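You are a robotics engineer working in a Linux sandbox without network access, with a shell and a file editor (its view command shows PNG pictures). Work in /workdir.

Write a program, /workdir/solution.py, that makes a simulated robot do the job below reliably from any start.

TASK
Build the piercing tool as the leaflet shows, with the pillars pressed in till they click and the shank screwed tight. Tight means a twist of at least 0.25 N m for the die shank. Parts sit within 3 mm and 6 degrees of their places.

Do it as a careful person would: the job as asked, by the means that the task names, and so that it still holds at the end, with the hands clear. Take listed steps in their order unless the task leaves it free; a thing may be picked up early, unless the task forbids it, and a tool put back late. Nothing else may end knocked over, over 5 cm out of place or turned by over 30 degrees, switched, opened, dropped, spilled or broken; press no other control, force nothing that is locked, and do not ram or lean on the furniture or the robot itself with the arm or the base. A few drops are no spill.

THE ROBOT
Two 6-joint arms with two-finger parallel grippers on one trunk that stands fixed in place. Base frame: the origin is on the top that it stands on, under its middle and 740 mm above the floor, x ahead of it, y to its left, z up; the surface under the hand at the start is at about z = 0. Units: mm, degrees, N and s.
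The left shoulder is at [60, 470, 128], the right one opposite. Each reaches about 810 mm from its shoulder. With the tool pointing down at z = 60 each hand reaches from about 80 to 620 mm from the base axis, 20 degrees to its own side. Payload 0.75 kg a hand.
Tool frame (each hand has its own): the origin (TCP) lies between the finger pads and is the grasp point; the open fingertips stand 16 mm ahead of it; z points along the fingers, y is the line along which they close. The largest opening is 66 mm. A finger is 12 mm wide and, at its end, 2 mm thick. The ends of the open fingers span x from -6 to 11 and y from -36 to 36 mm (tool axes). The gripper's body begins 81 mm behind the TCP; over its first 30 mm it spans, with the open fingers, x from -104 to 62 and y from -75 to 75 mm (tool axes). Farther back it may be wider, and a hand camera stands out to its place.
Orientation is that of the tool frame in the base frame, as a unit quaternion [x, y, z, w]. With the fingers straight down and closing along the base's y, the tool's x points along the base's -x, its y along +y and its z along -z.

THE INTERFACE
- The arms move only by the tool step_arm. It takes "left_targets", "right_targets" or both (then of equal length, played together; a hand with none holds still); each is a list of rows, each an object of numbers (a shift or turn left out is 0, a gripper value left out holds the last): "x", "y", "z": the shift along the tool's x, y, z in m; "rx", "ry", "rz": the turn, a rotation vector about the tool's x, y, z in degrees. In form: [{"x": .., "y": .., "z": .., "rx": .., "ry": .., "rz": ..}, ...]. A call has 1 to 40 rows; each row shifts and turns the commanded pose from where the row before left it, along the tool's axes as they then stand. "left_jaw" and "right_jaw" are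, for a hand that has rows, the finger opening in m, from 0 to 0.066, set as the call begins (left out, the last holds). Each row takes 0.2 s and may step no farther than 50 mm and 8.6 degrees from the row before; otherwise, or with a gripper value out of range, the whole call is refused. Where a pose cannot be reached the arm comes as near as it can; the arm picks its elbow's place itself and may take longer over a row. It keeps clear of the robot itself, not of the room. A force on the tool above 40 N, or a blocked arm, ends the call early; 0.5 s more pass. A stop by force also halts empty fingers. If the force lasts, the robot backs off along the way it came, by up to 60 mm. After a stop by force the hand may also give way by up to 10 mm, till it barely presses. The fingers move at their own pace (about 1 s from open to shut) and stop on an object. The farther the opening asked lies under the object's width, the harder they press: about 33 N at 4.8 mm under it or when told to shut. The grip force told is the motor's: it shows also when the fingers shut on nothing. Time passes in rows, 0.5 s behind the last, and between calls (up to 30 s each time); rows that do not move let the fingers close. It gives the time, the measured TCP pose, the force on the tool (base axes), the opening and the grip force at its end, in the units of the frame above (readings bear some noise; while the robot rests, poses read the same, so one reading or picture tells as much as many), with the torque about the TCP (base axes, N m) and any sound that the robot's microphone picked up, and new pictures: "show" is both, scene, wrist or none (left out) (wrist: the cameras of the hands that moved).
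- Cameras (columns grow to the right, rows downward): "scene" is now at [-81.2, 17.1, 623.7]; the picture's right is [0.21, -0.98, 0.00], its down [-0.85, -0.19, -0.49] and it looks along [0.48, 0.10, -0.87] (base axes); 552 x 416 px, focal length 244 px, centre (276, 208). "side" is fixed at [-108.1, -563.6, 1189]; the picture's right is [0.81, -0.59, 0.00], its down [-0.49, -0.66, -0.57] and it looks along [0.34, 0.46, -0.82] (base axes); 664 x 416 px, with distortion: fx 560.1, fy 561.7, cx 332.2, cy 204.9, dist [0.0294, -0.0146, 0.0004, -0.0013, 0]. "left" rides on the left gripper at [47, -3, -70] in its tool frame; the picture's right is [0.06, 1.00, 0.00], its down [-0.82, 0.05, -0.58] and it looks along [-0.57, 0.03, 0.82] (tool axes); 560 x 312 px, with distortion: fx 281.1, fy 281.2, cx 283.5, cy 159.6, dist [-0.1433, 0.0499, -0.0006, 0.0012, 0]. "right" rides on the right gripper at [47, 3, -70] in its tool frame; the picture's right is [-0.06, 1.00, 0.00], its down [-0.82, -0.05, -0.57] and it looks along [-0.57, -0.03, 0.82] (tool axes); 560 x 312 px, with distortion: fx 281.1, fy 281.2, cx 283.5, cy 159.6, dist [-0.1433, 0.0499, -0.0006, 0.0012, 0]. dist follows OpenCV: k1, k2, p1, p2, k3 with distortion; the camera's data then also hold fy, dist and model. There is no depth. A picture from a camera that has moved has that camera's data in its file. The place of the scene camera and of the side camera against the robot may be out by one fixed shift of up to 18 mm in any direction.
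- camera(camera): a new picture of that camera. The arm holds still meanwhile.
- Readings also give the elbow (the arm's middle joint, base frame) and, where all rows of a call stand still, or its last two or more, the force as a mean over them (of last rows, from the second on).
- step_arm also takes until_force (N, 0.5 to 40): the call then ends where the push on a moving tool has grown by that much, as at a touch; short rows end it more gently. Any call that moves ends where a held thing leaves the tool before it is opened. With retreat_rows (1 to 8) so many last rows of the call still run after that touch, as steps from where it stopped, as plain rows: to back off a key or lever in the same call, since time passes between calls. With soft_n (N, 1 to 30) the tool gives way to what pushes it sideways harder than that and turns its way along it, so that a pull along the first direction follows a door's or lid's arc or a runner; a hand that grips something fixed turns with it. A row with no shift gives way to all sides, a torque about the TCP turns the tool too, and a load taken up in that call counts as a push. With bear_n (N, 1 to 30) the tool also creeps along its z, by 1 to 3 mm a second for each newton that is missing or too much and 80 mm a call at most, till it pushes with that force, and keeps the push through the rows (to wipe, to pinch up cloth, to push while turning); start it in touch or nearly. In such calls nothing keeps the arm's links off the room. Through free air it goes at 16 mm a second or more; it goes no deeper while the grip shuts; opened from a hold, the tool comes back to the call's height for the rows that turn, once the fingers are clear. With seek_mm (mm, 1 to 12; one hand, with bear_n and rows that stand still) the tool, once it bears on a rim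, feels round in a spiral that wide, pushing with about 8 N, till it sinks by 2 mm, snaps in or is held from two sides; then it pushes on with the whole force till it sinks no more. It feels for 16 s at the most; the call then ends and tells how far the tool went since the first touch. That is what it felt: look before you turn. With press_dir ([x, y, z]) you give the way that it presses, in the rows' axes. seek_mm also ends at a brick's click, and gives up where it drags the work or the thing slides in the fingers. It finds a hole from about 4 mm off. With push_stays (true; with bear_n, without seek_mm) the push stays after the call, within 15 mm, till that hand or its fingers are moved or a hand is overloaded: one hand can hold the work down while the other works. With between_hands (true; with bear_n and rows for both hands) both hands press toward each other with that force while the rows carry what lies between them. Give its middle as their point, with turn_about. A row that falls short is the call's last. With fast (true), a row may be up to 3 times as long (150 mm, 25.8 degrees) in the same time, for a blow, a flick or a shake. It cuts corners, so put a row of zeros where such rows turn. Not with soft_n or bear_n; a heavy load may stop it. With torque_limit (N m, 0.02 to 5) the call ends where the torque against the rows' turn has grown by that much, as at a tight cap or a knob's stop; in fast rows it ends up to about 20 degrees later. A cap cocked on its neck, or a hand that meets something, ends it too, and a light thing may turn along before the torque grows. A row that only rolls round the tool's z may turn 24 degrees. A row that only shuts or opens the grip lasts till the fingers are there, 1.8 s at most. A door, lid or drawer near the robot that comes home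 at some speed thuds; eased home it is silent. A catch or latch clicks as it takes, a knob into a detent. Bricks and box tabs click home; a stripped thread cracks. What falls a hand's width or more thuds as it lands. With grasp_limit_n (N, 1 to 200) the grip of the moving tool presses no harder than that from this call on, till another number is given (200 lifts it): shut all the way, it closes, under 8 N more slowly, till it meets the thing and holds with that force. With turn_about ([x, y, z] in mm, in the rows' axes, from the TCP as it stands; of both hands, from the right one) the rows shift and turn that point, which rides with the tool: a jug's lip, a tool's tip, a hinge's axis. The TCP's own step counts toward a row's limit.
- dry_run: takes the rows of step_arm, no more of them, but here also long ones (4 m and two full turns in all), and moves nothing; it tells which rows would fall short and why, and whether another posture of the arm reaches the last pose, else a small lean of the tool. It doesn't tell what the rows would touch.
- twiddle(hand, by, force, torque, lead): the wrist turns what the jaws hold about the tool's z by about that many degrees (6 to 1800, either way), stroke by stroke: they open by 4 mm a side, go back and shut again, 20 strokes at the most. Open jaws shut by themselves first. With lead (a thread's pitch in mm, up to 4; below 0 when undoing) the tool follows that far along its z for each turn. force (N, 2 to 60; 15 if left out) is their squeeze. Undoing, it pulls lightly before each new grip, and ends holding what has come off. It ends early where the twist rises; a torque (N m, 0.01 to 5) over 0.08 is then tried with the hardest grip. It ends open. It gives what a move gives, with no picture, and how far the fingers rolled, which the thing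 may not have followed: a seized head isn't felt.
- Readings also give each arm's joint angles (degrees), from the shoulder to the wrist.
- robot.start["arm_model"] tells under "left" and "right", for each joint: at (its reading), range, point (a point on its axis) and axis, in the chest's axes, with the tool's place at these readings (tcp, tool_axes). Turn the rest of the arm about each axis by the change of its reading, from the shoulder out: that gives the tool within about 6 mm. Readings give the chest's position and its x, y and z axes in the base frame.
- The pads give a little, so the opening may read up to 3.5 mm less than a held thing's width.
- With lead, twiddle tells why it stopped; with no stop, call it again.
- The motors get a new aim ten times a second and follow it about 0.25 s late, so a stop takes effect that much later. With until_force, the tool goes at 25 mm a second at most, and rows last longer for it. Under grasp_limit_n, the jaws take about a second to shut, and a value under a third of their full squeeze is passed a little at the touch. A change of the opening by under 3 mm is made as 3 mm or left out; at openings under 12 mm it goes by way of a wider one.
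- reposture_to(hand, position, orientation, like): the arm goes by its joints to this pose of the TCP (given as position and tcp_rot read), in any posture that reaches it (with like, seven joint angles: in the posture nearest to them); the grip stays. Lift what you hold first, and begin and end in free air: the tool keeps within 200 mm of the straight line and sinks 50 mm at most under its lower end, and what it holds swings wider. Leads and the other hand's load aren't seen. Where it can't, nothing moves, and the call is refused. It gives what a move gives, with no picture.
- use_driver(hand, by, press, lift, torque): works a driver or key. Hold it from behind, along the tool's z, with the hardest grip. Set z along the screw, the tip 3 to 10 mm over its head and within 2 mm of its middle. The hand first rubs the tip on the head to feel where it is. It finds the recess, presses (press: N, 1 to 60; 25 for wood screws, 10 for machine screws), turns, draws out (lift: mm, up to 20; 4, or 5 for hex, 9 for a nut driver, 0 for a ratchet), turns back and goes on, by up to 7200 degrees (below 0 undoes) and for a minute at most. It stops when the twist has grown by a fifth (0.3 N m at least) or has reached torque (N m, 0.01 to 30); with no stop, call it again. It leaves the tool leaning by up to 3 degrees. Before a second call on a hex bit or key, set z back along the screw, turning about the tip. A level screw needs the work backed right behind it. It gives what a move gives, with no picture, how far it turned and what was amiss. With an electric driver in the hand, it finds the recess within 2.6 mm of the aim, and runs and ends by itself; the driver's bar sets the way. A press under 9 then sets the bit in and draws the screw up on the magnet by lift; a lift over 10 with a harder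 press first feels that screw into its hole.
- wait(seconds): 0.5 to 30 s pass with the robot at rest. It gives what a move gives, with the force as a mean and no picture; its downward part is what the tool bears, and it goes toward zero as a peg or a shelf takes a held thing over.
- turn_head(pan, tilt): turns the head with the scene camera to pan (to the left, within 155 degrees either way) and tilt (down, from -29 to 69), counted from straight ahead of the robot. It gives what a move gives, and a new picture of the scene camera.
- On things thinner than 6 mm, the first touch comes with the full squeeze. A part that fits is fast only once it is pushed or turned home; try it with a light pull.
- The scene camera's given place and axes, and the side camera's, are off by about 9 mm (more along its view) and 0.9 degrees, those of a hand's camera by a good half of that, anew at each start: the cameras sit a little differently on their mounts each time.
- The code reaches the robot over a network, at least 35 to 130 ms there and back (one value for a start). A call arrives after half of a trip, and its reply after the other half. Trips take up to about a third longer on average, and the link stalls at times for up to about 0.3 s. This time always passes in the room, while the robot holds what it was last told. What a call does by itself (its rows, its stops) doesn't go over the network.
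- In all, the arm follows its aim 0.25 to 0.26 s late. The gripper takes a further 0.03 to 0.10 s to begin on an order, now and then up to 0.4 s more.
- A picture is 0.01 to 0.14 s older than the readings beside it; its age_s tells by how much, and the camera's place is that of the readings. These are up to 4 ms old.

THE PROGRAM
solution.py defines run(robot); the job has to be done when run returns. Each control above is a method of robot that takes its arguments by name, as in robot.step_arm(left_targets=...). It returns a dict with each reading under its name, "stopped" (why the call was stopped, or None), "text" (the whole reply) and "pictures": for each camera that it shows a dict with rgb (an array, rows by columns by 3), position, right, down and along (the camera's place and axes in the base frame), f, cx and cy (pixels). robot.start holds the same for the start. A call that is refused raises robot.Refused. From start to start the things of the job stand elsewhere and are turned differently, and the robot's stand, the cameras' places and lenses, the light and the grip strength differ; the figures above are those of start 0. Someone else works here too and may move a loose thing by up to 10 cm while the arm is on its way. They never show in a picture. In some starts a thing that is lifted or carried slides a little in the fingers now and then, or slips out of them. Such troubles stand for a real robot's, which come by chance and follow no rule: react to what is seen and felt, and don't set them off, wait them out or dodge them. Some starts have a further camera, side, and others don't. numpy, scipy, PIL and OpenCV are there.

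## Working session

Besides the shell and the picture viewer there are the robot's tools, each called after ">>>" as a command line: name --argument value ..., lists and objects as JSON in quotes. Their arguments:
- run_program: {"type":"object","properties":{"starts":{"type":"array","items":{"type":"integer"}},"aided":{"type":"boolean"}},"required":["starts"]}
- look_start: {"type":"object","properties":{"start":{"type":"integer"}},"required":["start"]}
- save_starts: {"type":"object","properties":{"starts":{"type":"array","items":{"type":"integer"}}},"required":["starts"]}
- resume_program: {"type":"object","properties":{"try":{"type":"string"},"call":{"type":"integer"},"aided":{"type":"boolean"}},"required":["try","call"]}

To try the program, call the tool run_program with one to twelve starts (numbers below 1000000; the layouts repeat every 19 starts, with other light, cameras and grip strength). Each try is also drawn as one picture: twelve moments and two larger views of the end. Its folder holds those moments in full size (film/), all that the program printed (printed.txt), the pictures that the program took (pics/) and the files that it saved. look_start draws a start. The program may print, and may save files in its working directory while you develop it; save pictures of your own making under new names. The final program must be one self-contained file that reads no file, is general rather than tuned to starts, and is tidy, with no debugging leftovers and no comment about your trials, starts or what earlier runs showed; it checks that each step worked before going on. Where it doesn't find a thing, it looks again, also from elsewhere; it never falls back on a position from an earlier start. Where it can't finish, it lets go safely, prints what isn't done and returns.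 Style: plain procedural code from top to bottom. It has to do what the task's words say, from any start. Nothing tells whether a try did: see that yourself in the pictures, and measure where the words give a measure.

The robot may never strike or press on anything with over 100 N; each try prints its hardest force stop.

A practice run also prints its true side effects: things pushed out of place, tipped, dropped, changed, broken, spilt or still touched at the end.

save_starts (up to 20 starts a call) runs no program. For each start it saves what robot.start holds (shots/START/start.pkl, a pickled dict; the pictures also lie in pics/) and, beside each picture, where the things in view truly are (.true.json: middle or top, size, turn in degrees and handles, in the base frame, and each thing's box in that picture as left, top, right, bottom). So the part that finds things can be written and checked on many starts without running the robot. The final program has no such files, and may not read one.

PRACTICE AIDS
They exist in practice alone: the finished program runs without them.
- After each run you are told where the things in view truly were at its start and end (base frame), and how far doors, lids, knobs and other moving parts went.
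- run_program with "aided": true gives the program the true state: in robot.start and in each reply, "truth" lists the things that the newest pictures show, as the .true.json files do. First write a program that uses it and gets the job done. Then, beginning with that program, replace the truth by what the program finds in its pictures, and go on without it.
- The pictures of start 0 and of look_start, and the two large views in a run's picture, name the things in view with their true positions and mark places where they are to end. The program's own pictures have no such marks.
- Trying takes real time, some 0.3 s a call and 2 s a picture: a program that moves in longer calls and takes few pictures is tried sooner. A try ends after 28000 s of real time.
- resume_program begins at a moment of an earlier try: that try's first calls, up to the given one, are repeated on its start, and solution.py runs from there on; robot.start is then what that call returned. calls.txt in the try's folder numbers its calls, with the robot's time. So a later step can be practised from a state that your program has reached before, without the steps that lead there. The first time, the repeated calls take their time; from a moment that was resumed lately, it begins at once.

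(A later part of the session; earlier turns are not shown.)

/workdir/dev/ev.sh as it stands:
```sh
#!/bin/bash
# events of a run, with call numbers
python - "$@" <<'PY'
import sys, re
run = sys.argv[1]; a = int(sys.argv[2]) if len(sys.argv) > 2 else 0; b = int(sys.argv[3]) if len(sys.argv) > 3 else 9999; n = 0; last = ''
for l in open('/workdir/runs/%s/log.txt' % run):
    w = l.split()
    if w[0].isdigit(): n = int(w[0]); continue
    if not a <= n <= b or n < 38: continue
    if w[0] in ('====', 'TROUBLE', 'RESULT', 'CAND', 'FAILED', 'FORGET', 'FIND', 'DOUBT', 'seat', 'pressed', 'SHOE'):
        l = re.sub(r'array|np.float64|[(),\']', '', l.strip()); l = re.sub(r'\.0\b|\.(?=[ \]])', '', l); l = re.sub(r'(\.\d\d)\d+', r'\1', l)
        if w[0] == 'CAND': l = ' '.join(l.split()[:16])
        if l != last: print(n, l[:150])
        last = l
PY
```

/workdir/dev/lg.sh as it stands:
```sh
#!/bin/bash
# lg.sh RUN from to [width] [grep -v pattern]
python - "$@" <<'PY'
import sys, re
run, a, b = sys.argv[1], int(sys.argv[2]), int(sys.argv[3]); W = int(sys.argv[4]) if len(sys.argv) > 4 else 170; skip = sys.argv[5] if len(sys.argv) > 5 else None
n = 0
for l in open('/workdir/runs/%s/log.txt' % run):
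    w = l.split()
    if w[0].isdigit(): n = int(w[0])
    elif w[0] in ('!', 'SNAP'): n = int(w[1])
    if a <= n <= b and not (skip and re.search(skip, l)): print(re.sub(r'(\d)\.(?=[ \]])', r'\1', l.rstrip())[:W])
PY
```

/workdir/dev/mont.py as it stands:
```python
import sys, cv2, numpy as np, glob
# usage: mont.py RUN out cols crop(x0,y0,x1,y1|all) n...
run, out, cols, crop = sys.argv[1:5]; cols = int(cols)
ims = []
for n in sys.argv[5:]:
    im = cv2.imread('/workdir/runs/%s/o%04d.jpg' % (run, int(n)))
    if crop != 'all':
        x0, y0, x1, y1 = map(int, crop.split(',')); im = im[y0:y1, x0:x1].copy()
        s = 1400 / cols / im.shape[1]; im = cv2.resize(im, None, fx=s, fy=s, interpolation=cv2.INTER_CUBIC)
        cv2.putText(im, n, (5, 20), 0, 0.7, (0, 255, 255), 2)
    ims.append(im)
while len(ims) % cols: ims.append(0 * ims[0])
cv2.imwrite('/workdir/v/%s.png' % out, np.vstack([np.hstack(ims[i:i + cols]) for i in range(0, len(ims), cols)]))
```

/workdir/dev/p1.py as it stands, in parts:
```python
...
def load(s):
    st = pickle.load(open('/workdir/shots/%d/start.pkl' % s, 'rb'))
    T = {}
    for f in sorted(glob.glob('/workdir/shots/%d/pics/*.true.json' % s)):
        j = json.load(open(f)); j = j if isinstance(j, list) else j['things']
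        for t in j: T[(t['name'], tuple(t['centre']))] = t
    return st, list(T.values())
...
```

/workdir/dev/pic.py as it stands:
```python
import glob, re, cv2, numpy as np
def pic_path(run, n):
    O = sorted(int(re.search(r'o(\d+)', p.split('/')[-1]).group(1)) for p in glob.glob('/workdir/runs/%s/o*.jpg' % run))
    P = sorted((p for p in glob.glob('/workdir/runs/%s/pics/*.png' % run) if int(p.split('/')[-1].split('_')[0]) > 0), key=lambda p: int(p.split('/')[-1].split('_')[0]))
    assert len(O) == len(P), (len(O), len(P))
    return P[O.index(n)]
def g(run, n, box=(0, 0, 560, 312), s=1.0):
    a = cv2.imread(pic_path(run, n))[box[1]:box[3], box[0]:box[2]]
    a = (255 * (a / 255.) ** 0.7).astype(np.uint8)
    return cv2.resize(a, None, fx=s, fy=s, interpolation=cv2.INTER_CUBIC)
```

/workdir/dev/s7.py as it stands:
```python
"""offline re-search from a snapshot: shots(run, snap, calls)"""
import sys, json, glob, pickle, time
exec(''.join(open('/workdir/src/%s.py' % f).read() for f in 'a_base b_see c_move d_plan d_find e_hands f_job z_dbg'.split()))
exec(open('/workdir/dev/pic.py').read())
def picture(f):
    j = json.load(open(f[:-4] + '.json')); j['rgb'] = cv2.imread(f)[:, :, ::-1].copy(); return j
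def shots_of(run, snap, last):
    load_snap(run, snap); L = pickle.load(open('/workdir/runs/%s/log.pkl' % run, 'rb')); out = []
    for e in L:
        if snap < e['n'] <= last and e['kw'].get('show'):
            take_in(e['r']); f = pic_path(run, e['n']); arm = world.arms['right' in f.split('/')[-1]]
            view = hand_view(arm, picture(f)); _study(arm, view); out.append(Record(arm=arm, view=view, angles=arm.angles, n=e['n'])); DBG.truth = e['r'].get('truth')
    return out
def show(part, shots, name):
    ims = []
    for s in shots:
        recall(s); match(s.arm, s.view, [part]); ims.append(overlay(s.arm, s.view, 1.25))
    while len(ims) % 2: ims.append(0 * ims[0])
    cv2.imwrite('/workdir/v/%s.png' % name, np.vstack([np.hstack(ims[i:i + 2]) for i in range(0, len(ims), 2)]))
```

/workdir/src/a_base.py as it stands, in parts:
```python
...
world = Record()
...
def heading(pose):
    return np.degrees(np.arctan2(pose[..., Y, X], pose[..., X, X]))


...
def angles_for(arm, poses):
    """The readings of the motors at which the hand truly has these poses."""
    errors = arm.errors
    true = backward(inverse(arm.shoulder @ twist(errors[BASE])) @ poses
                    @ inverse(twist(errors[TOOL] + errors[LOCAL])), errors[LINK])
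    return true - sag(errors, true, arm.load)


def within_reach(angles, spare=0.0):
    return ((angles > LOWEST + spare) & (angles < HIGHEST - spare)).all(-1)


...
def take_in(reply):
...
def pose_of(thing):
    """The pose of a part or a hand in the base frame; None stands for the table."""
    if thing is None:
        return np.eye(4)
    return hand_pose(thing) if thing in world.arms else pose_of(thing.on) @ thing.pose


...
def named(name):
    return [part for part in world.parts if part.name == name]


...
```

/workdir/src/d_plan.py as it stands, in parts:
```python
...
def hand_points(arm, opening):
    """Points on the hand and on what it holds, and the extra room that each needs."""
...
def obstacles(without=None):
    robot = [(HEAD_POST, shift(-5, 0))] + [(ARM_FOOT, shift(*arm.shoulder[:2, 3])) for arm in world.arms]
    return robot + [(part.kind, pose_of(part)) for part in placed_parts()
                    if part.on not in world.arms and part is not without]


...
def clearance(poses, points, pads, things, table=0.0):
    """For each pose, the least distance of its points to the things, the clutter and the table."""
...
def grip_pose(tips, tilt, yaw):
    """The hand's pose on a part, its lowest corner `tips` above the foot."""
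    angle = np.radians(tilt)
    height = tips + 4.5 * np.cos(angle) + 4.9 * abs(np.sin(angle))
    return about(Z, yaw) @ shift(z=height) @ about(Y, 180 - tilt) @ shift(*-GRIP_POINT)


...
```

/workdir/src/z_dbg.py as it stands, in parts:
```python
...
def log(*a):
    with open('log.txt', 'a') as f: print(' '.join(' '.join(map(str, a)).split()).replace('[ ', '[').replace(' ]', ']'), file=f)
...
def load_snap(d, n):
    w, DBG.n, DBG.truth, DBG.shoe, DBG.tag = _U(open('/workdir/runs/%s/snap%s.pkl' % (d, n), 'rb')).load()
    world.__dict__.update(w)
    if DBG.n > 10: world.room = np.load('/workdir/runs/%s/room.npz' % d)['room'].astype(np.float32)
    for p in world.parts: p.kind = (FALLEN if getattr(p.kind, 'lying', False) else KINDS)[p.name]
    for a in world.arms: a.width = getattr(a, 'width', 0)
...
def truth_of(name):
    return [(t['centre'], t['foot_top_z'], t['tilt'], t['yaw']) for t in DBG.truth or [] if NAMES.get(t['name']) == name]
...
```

```bash
cd /workdir; dev/lg.sh 025_start115 725 840 200 'LOOK' | cut -c1-190 | tail -130
```

```text
726 l n2 miss [0.5 -1.1 -3.8] F [6 0 -3] w 45.4 foot [-1.1 0.1 107.7] err [-2.1 0 0.7] z 107 tilt 0/0.3
728 l n2 miss [0.8 0.6 0.7] F [3 -0 -2] w 45.4 foot [-0.6 -1.5 108.2] err [-1.7 -2.5 1.2] z 107 tilt 0/0.2
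729 l n2 miss [0.3 -1.3 0.9] F [0 -0 -2] w 45.4 foot [-1 0.4 108.4] err [-2.1 0.3 1.4] z 107 tilt 0/0.4
730 l n2 miss [0.6 0 -0.5] F [6 -1 -2] w 45.4 foot [-0.7 -1 107] err [-1.8 -2 1] z 106 tilt 0/0.2
731 l n4 miss [0.4 0.9 0.7] F [5 -0 -2] w 45.4 push 0.0 foot [-0.2 -1.5 103.2] err [-0.2 -2.6 1.2] z 102 tilt 0/0.3
732 l n2 miss [-0.6 0.2 -3.9] F [5 -1 -3] w 45.4 push 1.0 foot [0.4 -0.5 96.8] err [0.4 -0.6 0.8] z 96 tilt 0/0.3
threaded
734 l n2 miss [-0.1 0.1 0] F [-4 -0 -1] w 45.4 push 1.0 foot [-0 -0.6 96] err [-0 -0.7 1] z 95 tilt 0/0.4
736 l n8 [352 5 165] miss [1 1.1 -0.9] F [-1 1 -2] w 54.3
737 l n13 [298 14 163] miss [1.1 -1.1 0.2] F [5 0 0] w 66.1
739 l n23 [364 58 164] miss [-1.4 0.9 1.4] F [2 -0 -0] w 66.1
seat shank [-0.14 0.21 95.2] err [-0.3 -0.3 0.7] z 95 tilt 0/0.1
SNAP 740 shank
SNAP 740 screw
742 l n49 [354 5 165] miss [1.4 0 -2.3] F [-6 -0 -2] Mz -0.06 w 59.1
744 l n9 [354 5 117] miss [1.5 0.2 -1.9] F [7 0 1] Mz 0.00 w 59.1
746 l n4 [353 5 112] miss [1.1 -0.1 -1.2] F [7 -0 1] Mz -0.04 w 59.1
747 l n2 [353 6 113] miss [-0.4 -0 -0.2] F [6 -1 1] Mz -0.02 w 59.1
750 l n43 miss [-0.3 -0.6 -3.2] F [5 0 1] Mz 0.09 w 44.5 push 1.0 foot [-0.5 0.3 93.9] err [-0.5 0.1 -0.1] z 94 tilt 0/0.6
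stroke 0 240.0 h 26.3 25.4 [([346.0, 1.0, 115.0], [94.0, 136.0], 0, 63.0)] [([346.0, 1.0, 86.0], [69.0, 103.0], 0, 92.0)]
754 l n43 [353 7 113] miss [-0.8 1.1 0] F [6 1 0] Mz -0.08 w 53.5
756 l n2 [354 5 111] miss [1.2 0 -1.3] F [-6 0 -1] Mz -0.03 w 53.5
757 l n2 [353 6 111] miss [-0.3 -0 -1.1] F [7 1 0] Mz -0.04 w 53.5
760 l n43 miss [-1.1 -1.3 -3.3] F [7 0 0] Mz 0.09 w 44.5 push 1.0 foot [0.7 -0.2 93.9] err [1.7 -0.4 0.9] z 93 tilt 0/0.5
stroke 0 240.0 h 25.5 24.2 [([346.0, 2.0, 114.0], [93.0, 135.0], 0, -178.0)] [([346.0, 2.0, 86.0], [69.0, 103.0], 0, 92.0)]
764 l n43 [353 7 111] miss [-0.8 0.1 -0.2] F [2 0 -2] Mz -0.04 w 54.3
766 l n2 [355 6 113] miss [1.5 1 2] F [-4 -0 0] Mz -0.04 w 54.3
767 l n2 [354 6 111] miss [1.1 0.8 -0.6] F [7 0 1] Mz -0.03 w 54.3
768 l n2 [354 6 112] miss [0.8 0.6 0.6] F [5 -0 1] Mz -0.04 w 54.3
769 l n2 [353 7 110] miss [-0.3 -0.1 -0.8] F [7 -0 0] Mz -0.04 w 54.3
772 l n43 miss [-0.7 0.6 -1.9] F [6 1 2] Mz 0.09 w 44.2 push 1.0 foot [0.2 -0.1 92.4] err [1.3 -0.3 0.4] z 92 tilt 0/0.6
stroke 0 240.0 h 24.2 23.1 [([346.0, 2.0, 113.0], [92.0, 134.0], 0, -58.0)] [([346.0, 2.0, 86.0], [69.0, 103.0], 0, 92.0)]
776 l n43 [351 8 110] miss [-2.1 -1.3 -0.4] F [1 -0 0] Mz -0.04 w 54.3
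778 l n2 [354 8 107] miss [-0.7 1.6 -3.5] F [-6 0 -0] Mz -0.02 w 54.3
779 l n3 [352 6 109] miss [0.1 -0.5 -1.4] F [-6 0 -1] Mz -0.03 w 54.3
782 l n43 miss [-0.8 0.5 -2.7] F [6 1 3] Mz 0.07 w 44.2 push 1.0 foot [0.3 -0.1 91] err [1.3 -0.2 0] z 91 tilt 0/0.2
stroke 0 240.0 h 23.2 22.2 [([346.0, 2.0, 112.0], [91.0, 133.0], 0, 62.0)] [([346.0, 2.0, 86.0], [69.0, 103.0], 0, 92.0)]
786 l n43 [353 8 108] miss [-0.3 1.1 -1.4] F [2 0 -1] Mz -0.03 w 54.3
788 l n2 [354 6 112] miss [2.2 0.7 2.7] F [3 -1 1] Mz -0.03 w 54.3
789 l n3 [352 7 106] miss [-0.5 -0.7 -2.7] F [6 1 2] Mz -0.04 w 54.3
790 l n2 [351 7 108] miss [-1 -1.1 -1.3] F [-4 -1 -0] Mz -0.05 w 54.3
791 l n2 [352 7 109] miss [0.1 -0.8 -0.6] F [-6 0 -2] Mz 0.06 w 54.3
! 793 step_arm {'stopped': 'stopped in row 13 (left hand): the torque grew by the amount asked; the commanded pose is now the measured one'}
794 l n43 miss [0.5 5.3 -0] F [-5 0 1] Mz 0.01 w 44.2 push 1.0 foot [0.1 -0.2 91.6] err [1.2 -0.3 0.6] z 91 tilt 0/0.3
796 l n32 miss [-0 -1.6 -0.6] F [-5 -1 4] Mz 0.04 w 44.2 push 1.0 foot [-0.5 -0.3 91] err [-0.4 -1.6 0] z 91 tilt 0/0.8
tighten 275.9 -64.36 [0.44 0.12 0.04] [([347.0, 1.0, 112.0], [91.0, 133.0], 0, -8.0)]
797 l n32 miss [-0.3 -1.1 -0.8] F [-12 1 2] Mz 0.04 w 44.2 push 1.0 foot [-0.7 -0.6 90.8] err [-0.8 -2 -0.2] z 91 tilt 0/1.0
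tighten 245.9 -34.29 [-0.1 -0.04 0.04] [([347.0, 1.0, 112.0], [91.0, 133.0], 0, -38.0)]
! 798 step_arm {'stopped': 'stopped in row 2 (left hand): the torque grew by the amount asked; the commanded pose is now the measured one'}
799 l n32 miss [-1.1 0.5 -0.9] F [-6 1 -0] Mz -0.01 w 44.2 push 1.0 foot [-0.6 -0.5 90.8] err [-0.7 -0.9 -0.2] z 91 tilt 0/1.1
tighten 245.0 -33.35 [-0.23 -0.03 -0.01] [([346.0, 1.0, 112.0], [91.0, 133.0], 0, -39.0)]
800 l n4 miss [-0.7 -1.1 -1] F [1 -0 1] Mz 0.06 w 44.2 push 1.0 foot [-0.6 -0.5 90.7] err [-0.6 -1.7 -0.3] z 91 tilt 0/0.6
tighten 242.7 -31.19 [0.29 0.04 0.06] [([347.0, 1.0, 112.0], [91.0, 133.0], 0, -41.0)]
801 l n3 miss [-0.7 -1 -0.9] F [1 0 4] Mz 0.06 w 44.2 push 1.0 foot [-0.5 -0.5 90.7] err [-0.5 -1.7 -0.3] z 91 tilt 0/0.5
tighten 240.7 -29.34 [0.3 0.06 0.06] [([347.0, 1.0, 112.0], [91.0, 133.0], 0, -43.0)]
802 l n3 miss [-0.7 -1 -0.9] F [-5 2 0] Mz 0.06 w 44.2 push 1.0 foot [-0.6 -0.6 90.7] err [-0.5 -1.7 -0.3] z 90 tilt 0/0.5
tighten 238.7 -27.32 [-0.1 -0.13 0.06] [([347.0, 1.0, 112.0], [90.0, 133.0], 0, -45.0)]
803 l n3 miss [-0.7 -0.9 -0.9] F [-5 0 0] Mz 0.06 w 44.2 push 1.0 foot [-0.6 -0.6 90.7] err [-0.6 -1.8 -0.3] z 90 tilt 0/0.4
tighten 236.7 -25.46 [0.23 -0.06 0.06] [([347.0, 1.0, 112.0], [90.0, 133.0], 0, -47.0)]
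804 l n32 miss [-0.8 -0.2 -1.2] F [-2 0 7] Mz 0.06 w 44.2 push 1.0 foot [-0.7 -0.6 90.4] err [-0.8 -1.9 0.4] z 90 tilt 0/0.9
tighten 206.7 4.71 [0.31 0.02 0.06] [([347.0, 1.0, 111.0], [90.0, 132.0], 0, -77.0)]
805 l n32 miss [-0.4 0.6 -1.1] F [-9 1 2] Mz 0.04 w 44.2 push 1.0 foot [-1 -0.7 90.6] err [-1.2 -2 0.6] z 90 tilt 0/1.1
tighten 176.7 34.33 [0.09 -0.09 0.04] [([347.0, 1.0, 111.0], [90.0, 133.0], 0, -107.0)]
! 806 step_arm {'stopped': 'stopped in row 19 (left hand): the torque grew by the amount asked; the commanded pose is now the measured one'}
807 l n32 miss [0.4 1.3 -1.2] F [-7 1 0] Mz 0.01 w 44.2 push 1.0 foot [-1 -0.5 90.4] err [-1.1 -1.9 0.4] z 90 tilt 0/0.9
tighten 159.8 51.02 [-0.21 -0.16 0.01] [([347.0, 1.0, 111.0], [90.0, 132.0], 0, -124.0)]
808 l n4 miss [-0.4 0.8 -1.3] F [-1 1 0] Mz 0.08 w 44.2 push 1.0 foot [-1 -0.4 90.3] err [-1 -1.7 0.3] z 90 tilt 0/0.8
tighten 157.6 53.48 [0.09 -0.06 0.08] [([347.0, 1.0, 111.0], [90.0, 132.0], 0, -126.0)]
809 l n3 miss [-0.3 0.9 -1.3] F [-5 1 -0] Mz 0.06 w 44.2 push 1.0 foot [-1.1 -0.5 90.3] err [-1.1 -1.8 0.3] z 90 tilt 0/0.8
tighten 155.7 55.12 [-0.09 -0.17 0.06] [([347.0, 1.0, 111.0], [90.0, 132.0], 0, -128.0)]
810 l n3 miss [-0.3 0.9 -1.2] F [-1 2 0] Mz 0.07 w 44.2 push 1.0 foot [-1 -0.4 90.4] err [-1 -1.7 0.4] z 90 tilt 0/0.9
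tighten 153.7 57.31 [0.05 -0.17 0.07] [([347.0, 1.0, 111.0], [90.0, 132.0], 0, -130.0)]
811 l n3 miss [-0.3 0.9 -1.3] F [0 1 1] Mz 0.04 w 44.2 push 1.0 foot [-1 -0.4 90.3] err [-1 -1.7 0.3] z 90 tilt 0/0.8
tighten 151.8 59.27 [0.09 -0.17 0.04] [([347.0, 1.0, 111.0], [90.0, 132.0], 0, -132.0)]
! 812 step_arm {'stopped': 'stopped in row 18 (left hand): the torque grew by the amount asked; the commanded pose is now the measured one'}
813 l n32 miss [0.9 1.4 -1.2] F [-7 0 -0] Mz 0.00 w 44.2 push 1.0 foot [-0.9 -0.4 90.4] err [-1 -1.7 0.4] z 90 tilt 0/0.8
tighten 136.8 74.25 [-0.3 -0.18 0] [([347.0, 1.0, 111.0], [90.0, 132.0], 0, -147.0)]
814 l n4 miss [-0 1.2 -1.3] F [2 2 1] Mz 0.10 w 44.2 push 1.0 foot [-0.8 -0.3 90.3] err [-0.9 -1.6 0.3] z 90 tilt 0/0.9
tighten 134.5 76.24 [-0.02 -0.16 0.1] [([347.0, 1.0, 111.0], [90.0, 132.0], 0, -149.0)]
815 l n3 miss [0.1 1.2 -1.3] F [1 2 -0] Mz 0.06 w 44.2 push 1.0 foot [-0.9 -0.4 90.3] err [-1 -1.7 0.3] z 90 tilt 0/0.8
tighten 132.7 77.83 [0.07 -0.18 0.06] [([347.0, 1.0, 111.0], [90.0, 132.0], 0, -150.0)]
816 l n3 miss [0.1 1.2 -1.3] F [-1 2 0] Mz 0.08 w 44.2 push 1.0 foot [-0.9 -0.3 90.3] err [-1 -1.6 0.3] z 90 tilt 0/0.9
tighten 130.7 80.2 [0.01 -0.18 0.08] [([347.0, 1.0, 111.0], [90.0, 132.0], 0, -153.0)]
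817 l n3 miss [0.2 1.3 -1.3] F [2 0 -1] Mz 0.07 w 44.2 push 1.0 foot [-0.8 -0.3 90.3] err [-1 -1.7 0.3] z 90 tilt 0/1.0
tighten 128.9 82.22 [-0.15 -0.16 0.07] [([347.0, 1.0, 111.0], [90.0, 132.0], 0, -155.0)]
! 818 step_arm {'stopped': 'stopped in row 17 (left hand): the torque grew by the amount asked; the commanded pose is now the measured one'}
819 l n25 miss [1.2 1.2 -1.1] F [-3 0 -0] Mz -0.03 w 44.2 push 1.0 foot [-1 -0.2 90.5] err [-1.1 -1.6 0.5] z 90 tilt 0/1.2
tighten 113.6 97.37 [-0.15 -0.09 -0.03] [([347.0, 1.0, 111.0], [90.0, 132.0], 0, -170.0)]
820 l n4 miss [0.6 1.1 -1.4] F [5 1 3] Mz 0.05 w 44.2 push 1.0 foot [-0.9 -0.2 90.2] err [-1 -0.4 0.2] z 90 tilt 0/0.8
tighten 111.3 99.45 [0.31 0.07 0.05] [([346.0, 1.0, 111.0], [90.0, 132.0], 0, -172.0)]
821 l n4 miss [0.5 1.1 -1.3] F [-1 1 0] Mz 0.08 w 44.2 push 1.0 foot [-0.9 -0.1 90.3] err [-0.9 -0.3 0.3] z 90 tilt 0/0.7
tighten 109.2 101.31 [-0.26 -0.06 0.08] [([346.0, 1.0, 111.0], [90.0, 132.0], 0, -174.0)]
822 l n3 miss [0.4 0.8 -1.3] F [-2 1 -0] Mz 0.03 w 44.2 push 1.0 foot [-0.8 0.3 90.3] err [-0.8 0 0.3] z 90 tilt 0/0.9
tighten 107.4 103.18 [-0.4 -0.16 0.03] [([346.0, 1.0, 111.0], [90.0, 132.0], 0, -176.0)]
823 l n4 miss [0.1 0.7 -1.1] F [2 1 0] Mz 0.06 w 44.2 push 1.0 foot [-0.5 0.6 90.5] err [-0.6 0.3 0.5] z 90 tilt 0/0.9
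tighten 105.2 105.58 [-0.18 -0.03 0.06] [([346.0, 1.0, 111.0], [90.0, 132.0], 0, -178.0)]
824 l n2 miss [0.1 0.8 -1.2] F [5 -0 1] Mz 0.08 w 44.2 push 1.0 foot [-0.6 0.5 90.4] err [-0.6 0.2 0.4] z 90 tilt 0/0.7
tighten 104.7 106.13 [0.14 -0.1 0.08] [([346.0, 1.0, 111.0], [90.0, 132.0], 0, -179.0)]
stroke 0 240.28254956697276 h 22.2 21.1 [([346.0, 1.0, 111.0], [90.0, 132.0], 0, -179.0)] [([346.0, 1.0, 86.0], [69.0, 103.0], 0, 92.0)]
828 l n43 [352 6 108] miss [0.5 -0.7 -0.2] F [-1 0 -0] Mz -0.02 w 54.0
830 l n2 [352 7 109] miss [-0.3 -0.4 1.1] F [2 1 -0] Mz 0.00 w 54.0
! 831 step_arm {'stopped': 'stopped in row 6 (left hand): the held thing left the tool; the commanded pose is now the measured one'}
FORGET shank [352 3 91] [([346.0, 1.0, 111.0], [90.0, 132.0], 0, -179.0)]
TROUBLE the shank is not where it was
834 l n7 [353 3 154] miss [0.4 -0.5 -0] F [-6 0 -3] Mz -0.01 w 33.6
SNAP 834 shank
835 l n29 [340 131 200] miss [-0.6 -0 0.5] F [5 -0 1] w 65.5
837 l n10 [212 167 201] miss [3.7 0.2 1.5] F [3 0 1] w 65.5
839 l n16 [320 430 261] miss [-0.4 -0.1 0.8] F [2 -0 2] w 65.5
840 r n15 [338 -129 199] miss [-0.4 2 -1.1] F [-4 -0 -1] w 66.1
```

```bash
cd /workdir; dev/lg.sh 025_start115 824 834 250; python - <<'E'
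import pickle
L=pickle.load(open('/workdir/runs/025_start115/log.pkl','rb'))
for e in L:
    if 825<=e['n']<=834: print(e['n'], e['call'], {k:(v if not k.endswith('targets') else len(v)) for k,v in e['kw'].items() if k not in('like','orientation')}, e['r']['left_position'], e['r']['left_grip_width'], e['r']['left_finger_force'], e['r']['time'])
E
python dev/mont.py 025_start115 m 2 all 827 829 >/dev/null 2>&1 || ls runs/025_start115/o08[23]*
```

```text
824 l n2 miss [0.1 0.8 -1.2] F [5 -0 1] Mz 0.08 w 44.2 push 1.0 foot [-0.6 0.5 90.4] err [-0.6 0.2 0.4] z 90 tilt 0/0.7
tighten 104.7 106.13 [0.14 -0.1 0.08] [([346.0, 1.0, 111.0], [90.0, 132.0], 0, -179.0)]
826 LOOK l [0.5 0.1 0 0.1 -0.1 0.3] shoe:1.00/1.4/0.7 rack:0.97/0.6/0.4 plate:0.85/1.3/1.4 block:0.66/0.4/1.2 bridge:0.17/0.4/0.7 shank:0.79/2.8/1.1 bush:0.83/0.7/1.0 pillar:0.35/0.9/0.1
stroke 0 240.28254956697276 h 22.2 21.1 [([346.0, 1.0, 111.0], [90.0, 132.0], 0, -179.0)] [([346.0, 1.0, 86.0], [69.0, 103.0], 0, 92.0)]
828 l n43 [352 6 108] miss [0.5 -0.7 -0.2] F [-1 0 -0] Mz -0.02 w 54.0
829 LOOK l [-0.6 -0.2 -0.2 -0 0 0.1] plate:0.97/1.6/1.0 shank:0.63/1.5/0.9 bush:0.72/0.5/0.2 pillar:0.42/0.6/1.0
830 l n2 [352 7 109] miss [-0.3 -0.4 1.1] F [2 1 -0] Mz 0.00 w 54.0
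! 831 step_arm {'stopped': 'stopped in row 6 (left hand): the held thing left the tool; the commanded pose is now the measured one'}
FORGET shank [352 3 91] [([346.0, 1.0, 111.0], [90.0, 132.0], 0, -179.0)]
TROUBLE the shank is not where it was
834 l n7 [353 3 154] miss [0.4 -0.5 -0] F [-6 0 -3] Mz -0.01 w 33.6
SNAP 834 shank
825 step_arm {'left_targets': 4, 'left_jaw': 0.054} [345.9, -0.4, 106.8] 54.0 0.0 1846.8
826 step_arm {'left_targets': 1, 'show': 'wrist'} [345.9, -0.5, 106.9] 54.0 0.1 1847.6
827 step_arm {'left_targets': 40} [352.9, 2.0, 106.8] 54.0 0.0 1856.6
828 step_arm {'left_targets': 15} [349.2, 3.9, 107.3] 54.0 0.1 1860.2
829 step_arm {'left_targets': 1, 'show': 'wrist'} [349.2, 3.8, 107.5] 54.0 0.1 1861.0
830 step_arm {'left_targets': 3} [348.8, 4.1, 108.0] 54.0 0.0 1862.4
831 step_arm {'left_targets': 8, 'grasp_limit_n': 10, 'left_jaw': 0.0} [349.7, 1.8, 112.6] 35.3 0.1 1863.9
832 reposture_to {'hand': 'left', 'position': [350.7696811173182, -1.1026361657932853, 128.6185229529028]} [348.7, 0.7, 112.6] 25.5 6.7 1864.7
833 step_arm {'left_targets': 4, 'left_jaw': 0.0335} [349.1, -0.1, 112.5] 33.6 0.0 1866.1
834 step_arm {'left_targets': 8} [348.8, -0.4, 152.2] 33.6 0.0 1868.3
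runs/025_start115/o0826.jpg
runs/025_start115/o0829.jpg
runs/025_start115/o0836.jpg
runs/025_start115/o0838.jpg
```

```bash
cd /workdir; python dev/mont.py 025_start115 m 2 all 826 829
```

```text
(no output)
```

View /workdir/v/m.png

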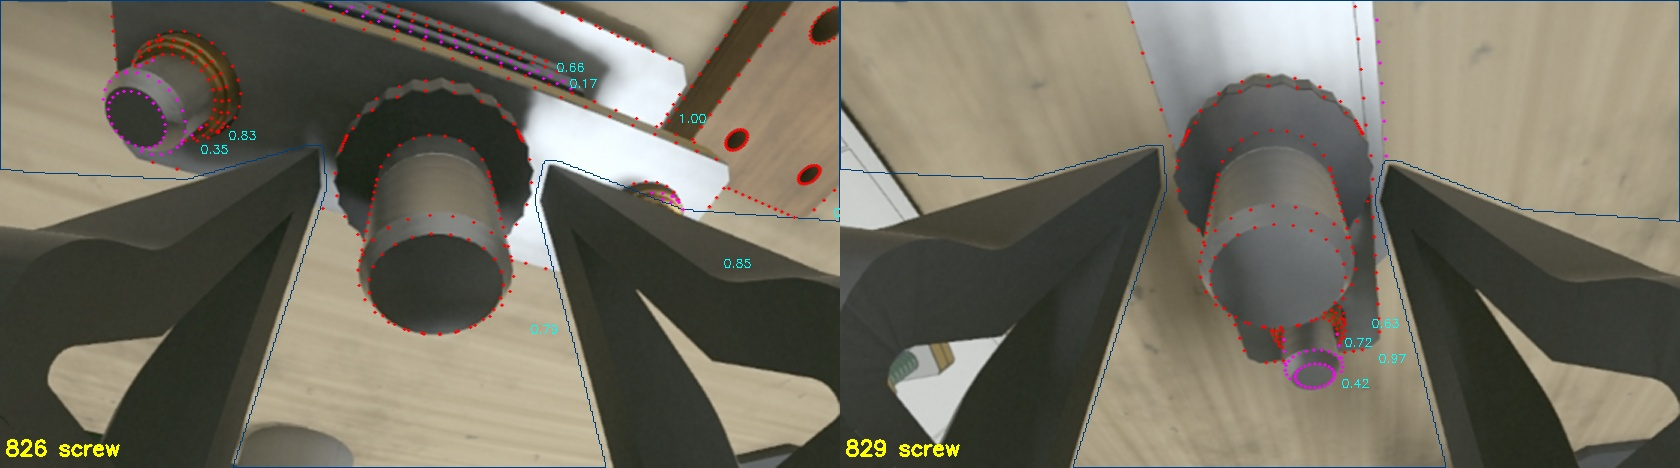

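```bash
cd /workdir; dev/ev.sh 025_start117 440 600; cat > dev/s8.py <<'E'
exec(open('/workdir/dev/s7.py').read())
run='025_start117'
load_snap(run,508)
L = pickle.load(open('/workdir/runs/%s/log.pkl' % run, 'rb'))
take_in([e for e in L if e['n']==508][0]['r'])
part=named('plate')[0]
print(pose_of(part)[:3,3], heading(pose_of(part)), truth_of('plate'))
for arm in world.arms:
  for tilt in (-24,-16,-8,0,8,16,24,32):
    for yaw in (0,180):
        g=pose_of(part)@grip_pose(2,tilt,yaw)
        a=angles_for(arm,g)
        pts,pads=hand_points(None,64)
        th=obstacles(part)
        room=world.room
        c=clearance(g[None],pts,pads,th)[0]
        world.room=None
        c2=clearance(g[None],pts,pads,th,-50)[0]; c3=clearance(g[None],pts,pads,th[3:],-50)[0]
        world.room=room
        print(arm.name,tilt,yaw,a.round(0),within_reach(a,3),'%.1f %.1f %.1f'%(c,c2,c3))
E
python dev/s8.py; ls runs/025_start117/film | head -20
```

```text
454 seat bush [0.21 0.18 64.5] err [127.9 0.2 -0] z 64 tilt 0/0.7
454 ==== bush left 0 2.1 t 952.7
481 seat bush [-0.41 0.08 64.31] err [-129.1 0.2 -0.2] z 64 tilt 0/0.6
481 ==== plate left 0 2 t 1008.7
483 TROUBLE the plate does not show where it was
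485 DOUBT plate
496 FORGET plate [90 160 -0] [[52 74 17] [0 34] 0 137]
502 CAND plate 3 2 [U [39 84] 0.9 U [45 78] 0.9] [[52 74 17] [0
508 CAND plate 4 3 [U [45 78] 0.91 U [39 84] 0.91 U [45 81] 0.91]
508 FIND plate 4 False [49 76] 136
508 TROUBLE no hand can take the plate to its place
00_0s.png
01_45s.png
02_74s.png
03_142s.png
04_205s.png
05_264s.png
06_371s.png
07_462s.png
08_640s.png
09_881s.png
10_977s.png
11_1118s.pngTraceback (most recent call last):
  File "/workdir/dev/s8.py", line 3, in <module>
    load_snap(run,508)
    ~~~~~~~~~^^^^^^^^^
  File "<string>", line 2091, in load_snap
FileNotFoundError: [Errno 2] No such file or directory: '/workdir/runs/025_start117/snap508.pkl'
```

```bash
cd /workdir; ls runs/025_start117/*.pkl | tr '\n' ' '; dev/lg.sh 025_start117 506 520 | head -30; df -h /workdir | tail -1; du -sh runs
```

```text
runs/025_start117/log.pkl runs/025_start117/snap126.pkl runs/025_start117/snap187.pkl runs/025_start117/snap231.pkl runs/025_start117/snap262.pkl runs/025_start117/snap3.pkl runs/025_start117/snap306.pkl runs/025_start117/snap351.pkl runs/025_start117/snap385.pkl runs/025_start117/snap422.pkl runs/025_start117/snap454.pkl runs/025_start117/snap481.pkl runs/025_start117/snap485.pkl runs/025_start117/snap510.pkl runs/025_start117/snap512.pkl runs/025_start117/snap514.pkl runs/025_start117/snap67.pkl runs/025_start117/snap94.pkl runs/025_start117/start.pkl 506 LOOK l [-0.1 0 -0.1 -0 -0 0]
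507 l n12 [42 140 66] miss [-0.4 -0.1 1.3] F [3 1 -1] w 65.8
508 LOOK l [-0 0 -0 -0 -0 0]
CAND plate 4 3 [('U', [45.0, 78.0], 0.91), ('U', [39.0, 84.0], 0.91), ('U', [45.0, 81.0], 0.91)] [([52.0, 74.0, 17.0], [0.0, 34.0], 0, 137.0)]
FIND plate 4 (False, array([49., 76]), np.float64(136.0))
TROUBLE no hand can take the plate to its place
510 l n6 [42 147 106] miss [-1.4 -0.1 -0.2] F [-0 -0 -2] w 65.8
SNAP 510 plate
TROUBLE no hand can take the plate to its place
512 l n6 [42 152 146] miss [0.7 -0.4 0.1] F [-0 0 -2] w 65.8
SNAP 512 plate
TROUBLE no hand can take the plate to its place
514 l n6 [42 158 184] miss [0.3 -0.4 -1.2] F [-0 2 -2] w 65.8
SNAP 514 plate
TROUBLE no hand can take the plate to its place
SNAP 514 plate
TROUBLE no hand can take the plate to its place
SNAP 514 plate
TROUBLE no hand can take the plate to its place
515 l n24 [321 430 260] miss [0.8 -0.4 -0.4] F [-0 -0 -2] w 65.8
END 1117.9
/dev/vda        252G  5.7G   76G   7% /
3.8G	runs
```

View /workdir/runs/025_start117/film/11_1118s.png

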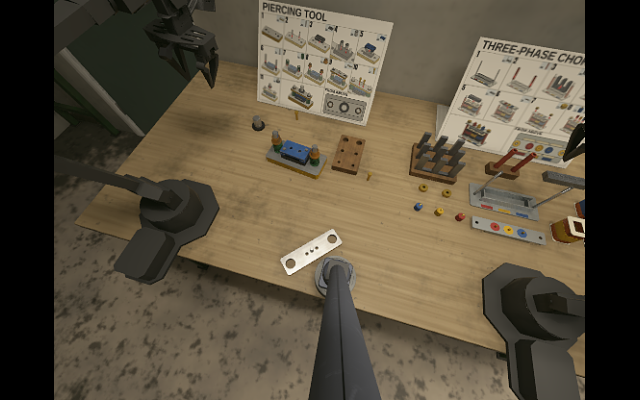

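```bash
cd /workdir; sed -i 's/load_snap(run,508)/load_snap(run,514)/; s/==508/==514/' dev/s8.py; python dev/s8.py
```

```text
[48.85 75.89 -0.  ] 136.05389187303754 [([52.0, 74.0, 17.0], [0.0, 34.0], 0, 137.0)]
left -24 0 [-102.   24.  110.   33.   40.   95.] True -4.8 -4.8 52.0
left -24 180 [-82.  42.  80. -16.  79. -35.] True -15.2 -15.2 52.0
left -16 0 [-98.  25. 106.  19.  43. 110.] True -13.8 -13.8 52.0
left -16 180 [-85.  37.  85. -12.  71. -38.] True -15.2 -15.2 52.0
left -8 0 [-94.  27. 101.   8.  49. 122.] True -16.0 -16.0 52.0
left -8 180 [-87.  33.  91.  -7.  63. -43.] True -15.4 -15.4 52.0
left 0 0 [-91.  30.  97.  -0.  55. 130.] True -15.6 -15.6 52.0
left 0 180 [-90.  30.  96.  -0.  55. -49.] True -15.7 -15.7 52.0
left 8 0 [-88.  33.  91.  -7.  63. 137.] True -15.8 -15.8 52.0
left 8 180 [-94.  27. 101.   8.  48. -58.] True -15.8 -15.8 52.0
left 16 0 [-85.  37.  86. -12.  71. 141.] True -15.9 -15.9 52.0
left 16 180 [-97.  25. 105.  19.  43. -69.] True -15.9 -15.9 52.0
left 24 0 [-83.  41.  81. -16.  79. 144.] True -16.0 -16.0 52.0
left 24 180 [-101.   24.  109.   33.   40.  -85.] True -9.6 -9.6 52.0
left 32 0 [-81.  46.  75. -20.  87. 147.] True -15.9 -15.9 52.0
left 32 180 [-105.   24.  113.   49.   39. -102.] True -3.4 -3.4 52.0
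right -24 0 [ 98.  83.  -0. -19. 113. -41.] False -4.8 -4.8 52.0
right -24 180 [ 85.  47.  70.  22.  48. 116.] True -15.2 -15.2 52.0
right -16 0 [ 97.  73.  19. -13.  98. -39.] True -13.8 -13.8 52.0
right -16 180 [ 88.  49.  64.  12.  55. 126.] True -15.2 -15.2 52.0
right -8 0 [ 95.  64.  35.  -8.  85. -39.] True -16.0 -16.0 52.0
right -8 180 [ 90.  52.  57.   4.  63. 133.] True -15.4 -15.4 52.0
right 0 0 [ 93.  58.  46.  -2.  74. -42.] True -15.6 -15.6 52.0
right 0 180 [ 92.  57.  48.  -2.  73. 138.] True -15.7 -15.7 52.0
right 8 0 [ 90.  53.  55.   4.  64. -47.] True -15.8 -15.8 52.0
right 8 180 [ 94.  62.  38.  -8.  84. 140.] True -15.8 -15.8 52.0
right 16 0 [ 88.  50.  63.  12.  55. -53.] True -15.9 -15.9 52.0
right 16 180 [ 96.  70.  23. -13.  96. 141.] True -15.9 -15.9 52.0
right 24 0 [ 86.  47.  69.  22.  48. -63.] True -16.0 -16.0 52.0
right 24 180 [ 98.  83.  -0. -19. 113. 139.] False -9.6 -9.6 52.0
right 32 0 [ 83.  46.  75.  35.  43. -75.] True -15.9 -15.9 52.0
right 32 180 [ 99.  84.  -0. -24. 118. 138.] False -3.4 -3.4 52.0
```

```bash
cd /workdir; dev/ev.sh 025_start115 830 1100 | cut -c1-140 | head -40; grep -n "^!" runs/025_start115/log.txt | tail -8 | cut -c1-260; dev/lg.sh 025_start115 897 907 130 LOOK;  dev/lg.sh 025_start115 952 965 130 LOOK
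```

```text
830 FORGET shank [352 3 91] [[346 1 111] [90 132] 0 -179]
830 TROUBLE the shank is not where it was
841 CAND shank 3 38 [L [546 69] 0.48 L [552 84] 0.46 L [591 69] 0.38
848 CAND shank 4 72 [L [546 69] 0.37 L [564 48] 0.33 L [684 99] 0.32
848 FIND shank 4 None
852 CAND shank 3 63 [L [555 -72] 0.46 L [546 -33] 0.36 L [591 69] 0.35
852 FIND shank 3 None
860 CAND shank 4 69 [L [552 12] 0.43 L [546 69] 0.4 L [564 -21] 0.36
860 FIND shank 4 None
867 CAND shank 4 70 [L [546 69] 0.37 L [552 12] 0.35 L [561 57] 0.3
867 FIND shank 4 None
900 CAND shank 16 120 [L [618 -555] 0.5 L [564 -552] 0.49 L [555 -561] 0.47
906 CAND shank 3 75 [L [564 -552] 0.53 L [618 -555] 0.52 L [633 -528] 0.45
906 FIND shank 3 None
912 CAND shank 4 109 [L [618 -555] 0.51 L [648 -555] 0.5 L [579 -561] 0.49
912 FIND shank 4 None
917 CAND shank 3 59 [L [540 -36] 0.39 L [552 84] 0.39 L [549 213] 0.38
917 FIND shank 3 None
924 CAND shank 4 70 [L [552 81] 0.42 L [552 -33] 0.39 L [549 81] 0.38
924 FIND shank 4 None
958 CAND shank 16 120 [L [645 -540] 0.5 L [582 -537] 0.5 L [552 -66] 0.48
964 CAND shank 2 41 [L [636 -534] 0.62 L [645 -540] 0.59 U [621 -555] 0.53
964 FIND shank 2 True [635 -531] -16
964 ==== stand shank left inf inf 6.12
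964 TROUBLE no hand can take the shank where it lies
966 ==== stand shank left inf inf 6.12
966 TROUBLE no hand can take the shank where it lies
966 ==== stand shank left inf inf 6.12
966 TROUBLE no hand can take the shank where it lies
966 ==== stand shank left inf inf 6.12
966 TROUBLE no hand can take the shank where it lies
966 ==== stand shank left inf inf 6.12
966 TROUBLE no hand can take the shank where it lies
966 ==== stand shank left inf inf 6.12
966 TROUBLE no hand can take the shank where it lies
842:! 798 step_arm {'stopped': 'stopped in row 2 (left hand): the torque grew by the amount asked; the commanded pose is now the measured one'}
857:! 806 step_arm {'stopped': 'stopped in row 19 (left hand): the torque grew by the amount asked; the commanded pose is now the measured one'}
868:! 812 step_arm {'stopped': 'stopped in row 18 (left hand): the torque grew by the amount asked; the commanded pose is now the measured one'}
879:! 818 step_arm {'stopped': 'stopped in row 17 (left hand): the torque grew by the amount asked; the commanded pose is now the measured one'}
897:! 831 step_arm {'stopped': 'stopped in row 6 (left hand): the held thing left the tool; the commanded pose is now the measured one'}
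981:! 905 step_arm {'stopped': 'stopped in row 39 (right hand): the force on the tool passed its limit at 47 N (the readings are from after the stop); the commanded pose is now the measured one'}
1044:! 959 step_arm {'stopped': 'stopped in row 19 (right hand): the force on the tool passed its limit at 66 N (the readings are from after the stop); the commanded pose is now the measured one'}
1048:! 963 step_arm {'stopped': 'stopped in row 36 (right hand): the force on the tool passed its limit at 63 N (the readings are from after the stop); the commanded pose is now the measured one'}
897 r n14 [170 -470 221] miss [0.1 -0.4 1.5] F [2 0 1] w 66.1
899 r n12 [371 -472 221] miss [0.8 -2.5 0.6] F [-3 0 -2] w 66.1
CAND shank 16 120 [('L', [618.0, -555.0], 0.5), ('L', [564.0, -552.0], 0.49), ('L', [555.0, -561.0], 0.47), ('L', [588.0, 69.0], 0
901 r n17 [561 -589 64] miss [0.1 -6.2 7.2] F [-3 -0 8] w 65.8
903 r n17 [509 -535 112] miss [-2 3.5 -5] F [3 -0 -0] w 66.1
! 905 step_arm {'stopped': 'stopped in row 39 (right hand): the force on the tool passed its limit at 47 N (the readings are from 
906 r n38 [577 -627 93] miss [-3.5 -20.9 36.4] F [-3 -0 0] w 61.9
CAND shank 3 75 [('L', [564.0, -552.0], 0.53), ('L', [618.0, -555.0], 0.52), ('L', [633.0, -528.0], 0.45), ('U', [615.0, -555.0], 
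FIND shank 3 None
907 r n18 [516 -574 65] miss [1.7 2.6 -4.1] F [1 -0 1] w 65.8
953 r n9 [349 -299 190] miss [-0.1 0.9 0.3] F [-3 0 -1] w 65.8
955 r n14 [168 -469 190] miss [-1.4 1.4 0.4] F [1 0 1] w 65.8
957 r n12 [373 -471 189] miss [2.5 -0.7 -0.7] F [-3 0 -1] w 65.8
CAND shank 16 120 [('L', [645.0, -540.0], 0.5), ('L', [582.0, -537.0], 0.5), ('L', [552.0, -66.0], 0.48), ('U', [633.0, -537.0], 0
! 959 step_arm {'stopped': 'stopped in row 19 (right hand): the force on the tool passed its limit at 66 N (the readings are from 
960 r n19 [587 -572 98] miss [1 -0.8 55.2] F [-2 -1 0] w 62.7
961 r n19 [507 -524 143] miss [-0.8 -0.4 -0.3] F [3 0 0] w 65.8
! 963 step_arm {'stopped': 'stopped in row 36 (right hand): the force on the tool passed its limit at 63 N (the readings are from 
964 r n37 [603 -593 140] miss [-13.6 -1.9 83.7] F [3 1 1] w 61.0
CAND shank 2 41 [('L', [636.0, -534.0], 0.62), ('L', [645.0, -540.0], 0.59), ('U', [621.0, -555.0], 0.53), ('L', [633.0, -555.0], 
FIND shank 2 (True, array([635., -531]), np.float64(-16.0))
==== stand shank left inf inf 6.125032446647671
TROUBLE no hand can take the shank where it lies
```

```bash
cd /workdir; ls runs/025_start115/film; ls runs/025_start115/*.png; cat dev/pic.py
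```

```text
00_0s.png
01_58s.png
02_143s.png
03_238s.png
04_373s.png
05_589s.png
06_912s.png
07_1121s.png
08_1384s.png
09_1712s.png
10_2123s.png
11_2562s.png
runs/025_start115/film.png
import glob, re, cv2, numpy as np
def pic_path(run, n):
    O = sorted(int(re.search(r'o(\d+)', p.split('/')[-1]).group(1)) for p in glob.glob('/workdir/runs/%s/o*.jpg' % run))
    P = sorted((p for p in glob.glob('/workdir/runs/%s/pics/*.png' % run) if int(p.split('/')[-1].split('_')[0]) > 0), key=lambda p: int(p.split('/')[-1].split('_')[0]))
    assert len(O) == len(P), (len(O), len(P))
    return P[O.index(n)]
def g(run, n, box=(0, 0, 560, 312), s=1.0):
    a = cv2.imread(pic_path(run, n))[box[1]:box[3], box[0]:box[2]]
    a = (255 * (a / 255.) ** 0.7).astype(np.uint8)
    return cv2.resize(a, None, fx=s, fy=s, interpolation=cv2.INTER_CUBIC)
```

```bash
cd /workdir; python - <<'E'
import glob, json, numpy as np
P=[]
for d in sorted(glob.glob('shots/*')):
    T={}
    for f in glob.glob(d+'/**/*.true.json', recursive=True):
        j=json.load(open(f)); j=j if isinstance(j,list) else j.get('things',j)
        for t in j:
            T[(t['name'],tuple(t['centre']))]=t
    c=np.array([k[1] for k in T]); 
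    if len(c): print(d, len(c), c.min(0)[:2], c.max(0)[:2], sorted(set(k[0] for k in T))[:0])
E
```

```text
shots/0 16 [ 142. -263.] [499. 466.] []
shots/1 16 [ 161. -286.] [517. 413.] []
shots/10 16 [ 121. -216.] [560. 411.] []
shots/11 16 [  79. -204.] [419. 518.] []
shots/12 16 [ 158. -233.] [508. 378.] []
shots/13 16 [ 145. -196.] [470. 373.] []
shots/14 16 [ 129. -254.] [468. 243.] []
shots/15 16 [ 126. -276.] [479. 340.] []
shots/16 16 [ 140. -270.] [429. 350.] []
shots/17 16 [  79. -274.] [467. 434.] []
shots/18 16 [ 105. -319.] [457. 356.] []
shots/2 16 [ 169. -252.] [497. 417.] []
shots/3 16 [ 92. -31.] [506. 522.] []
shots/4 16 [ 151. -218.] [487. 450.] []
shots/5 16 [ 159. -280.] [519. 312.] []
shots/6 16 [ 120. -275.] [454. 435.] []
shots/7 16 [ 153. -329.] [475. 417.] []
shots/8 16 [ 159. -196.] [512. 491.] []
shots/9 16 [ 169. -243.] [482. 396.] []
```

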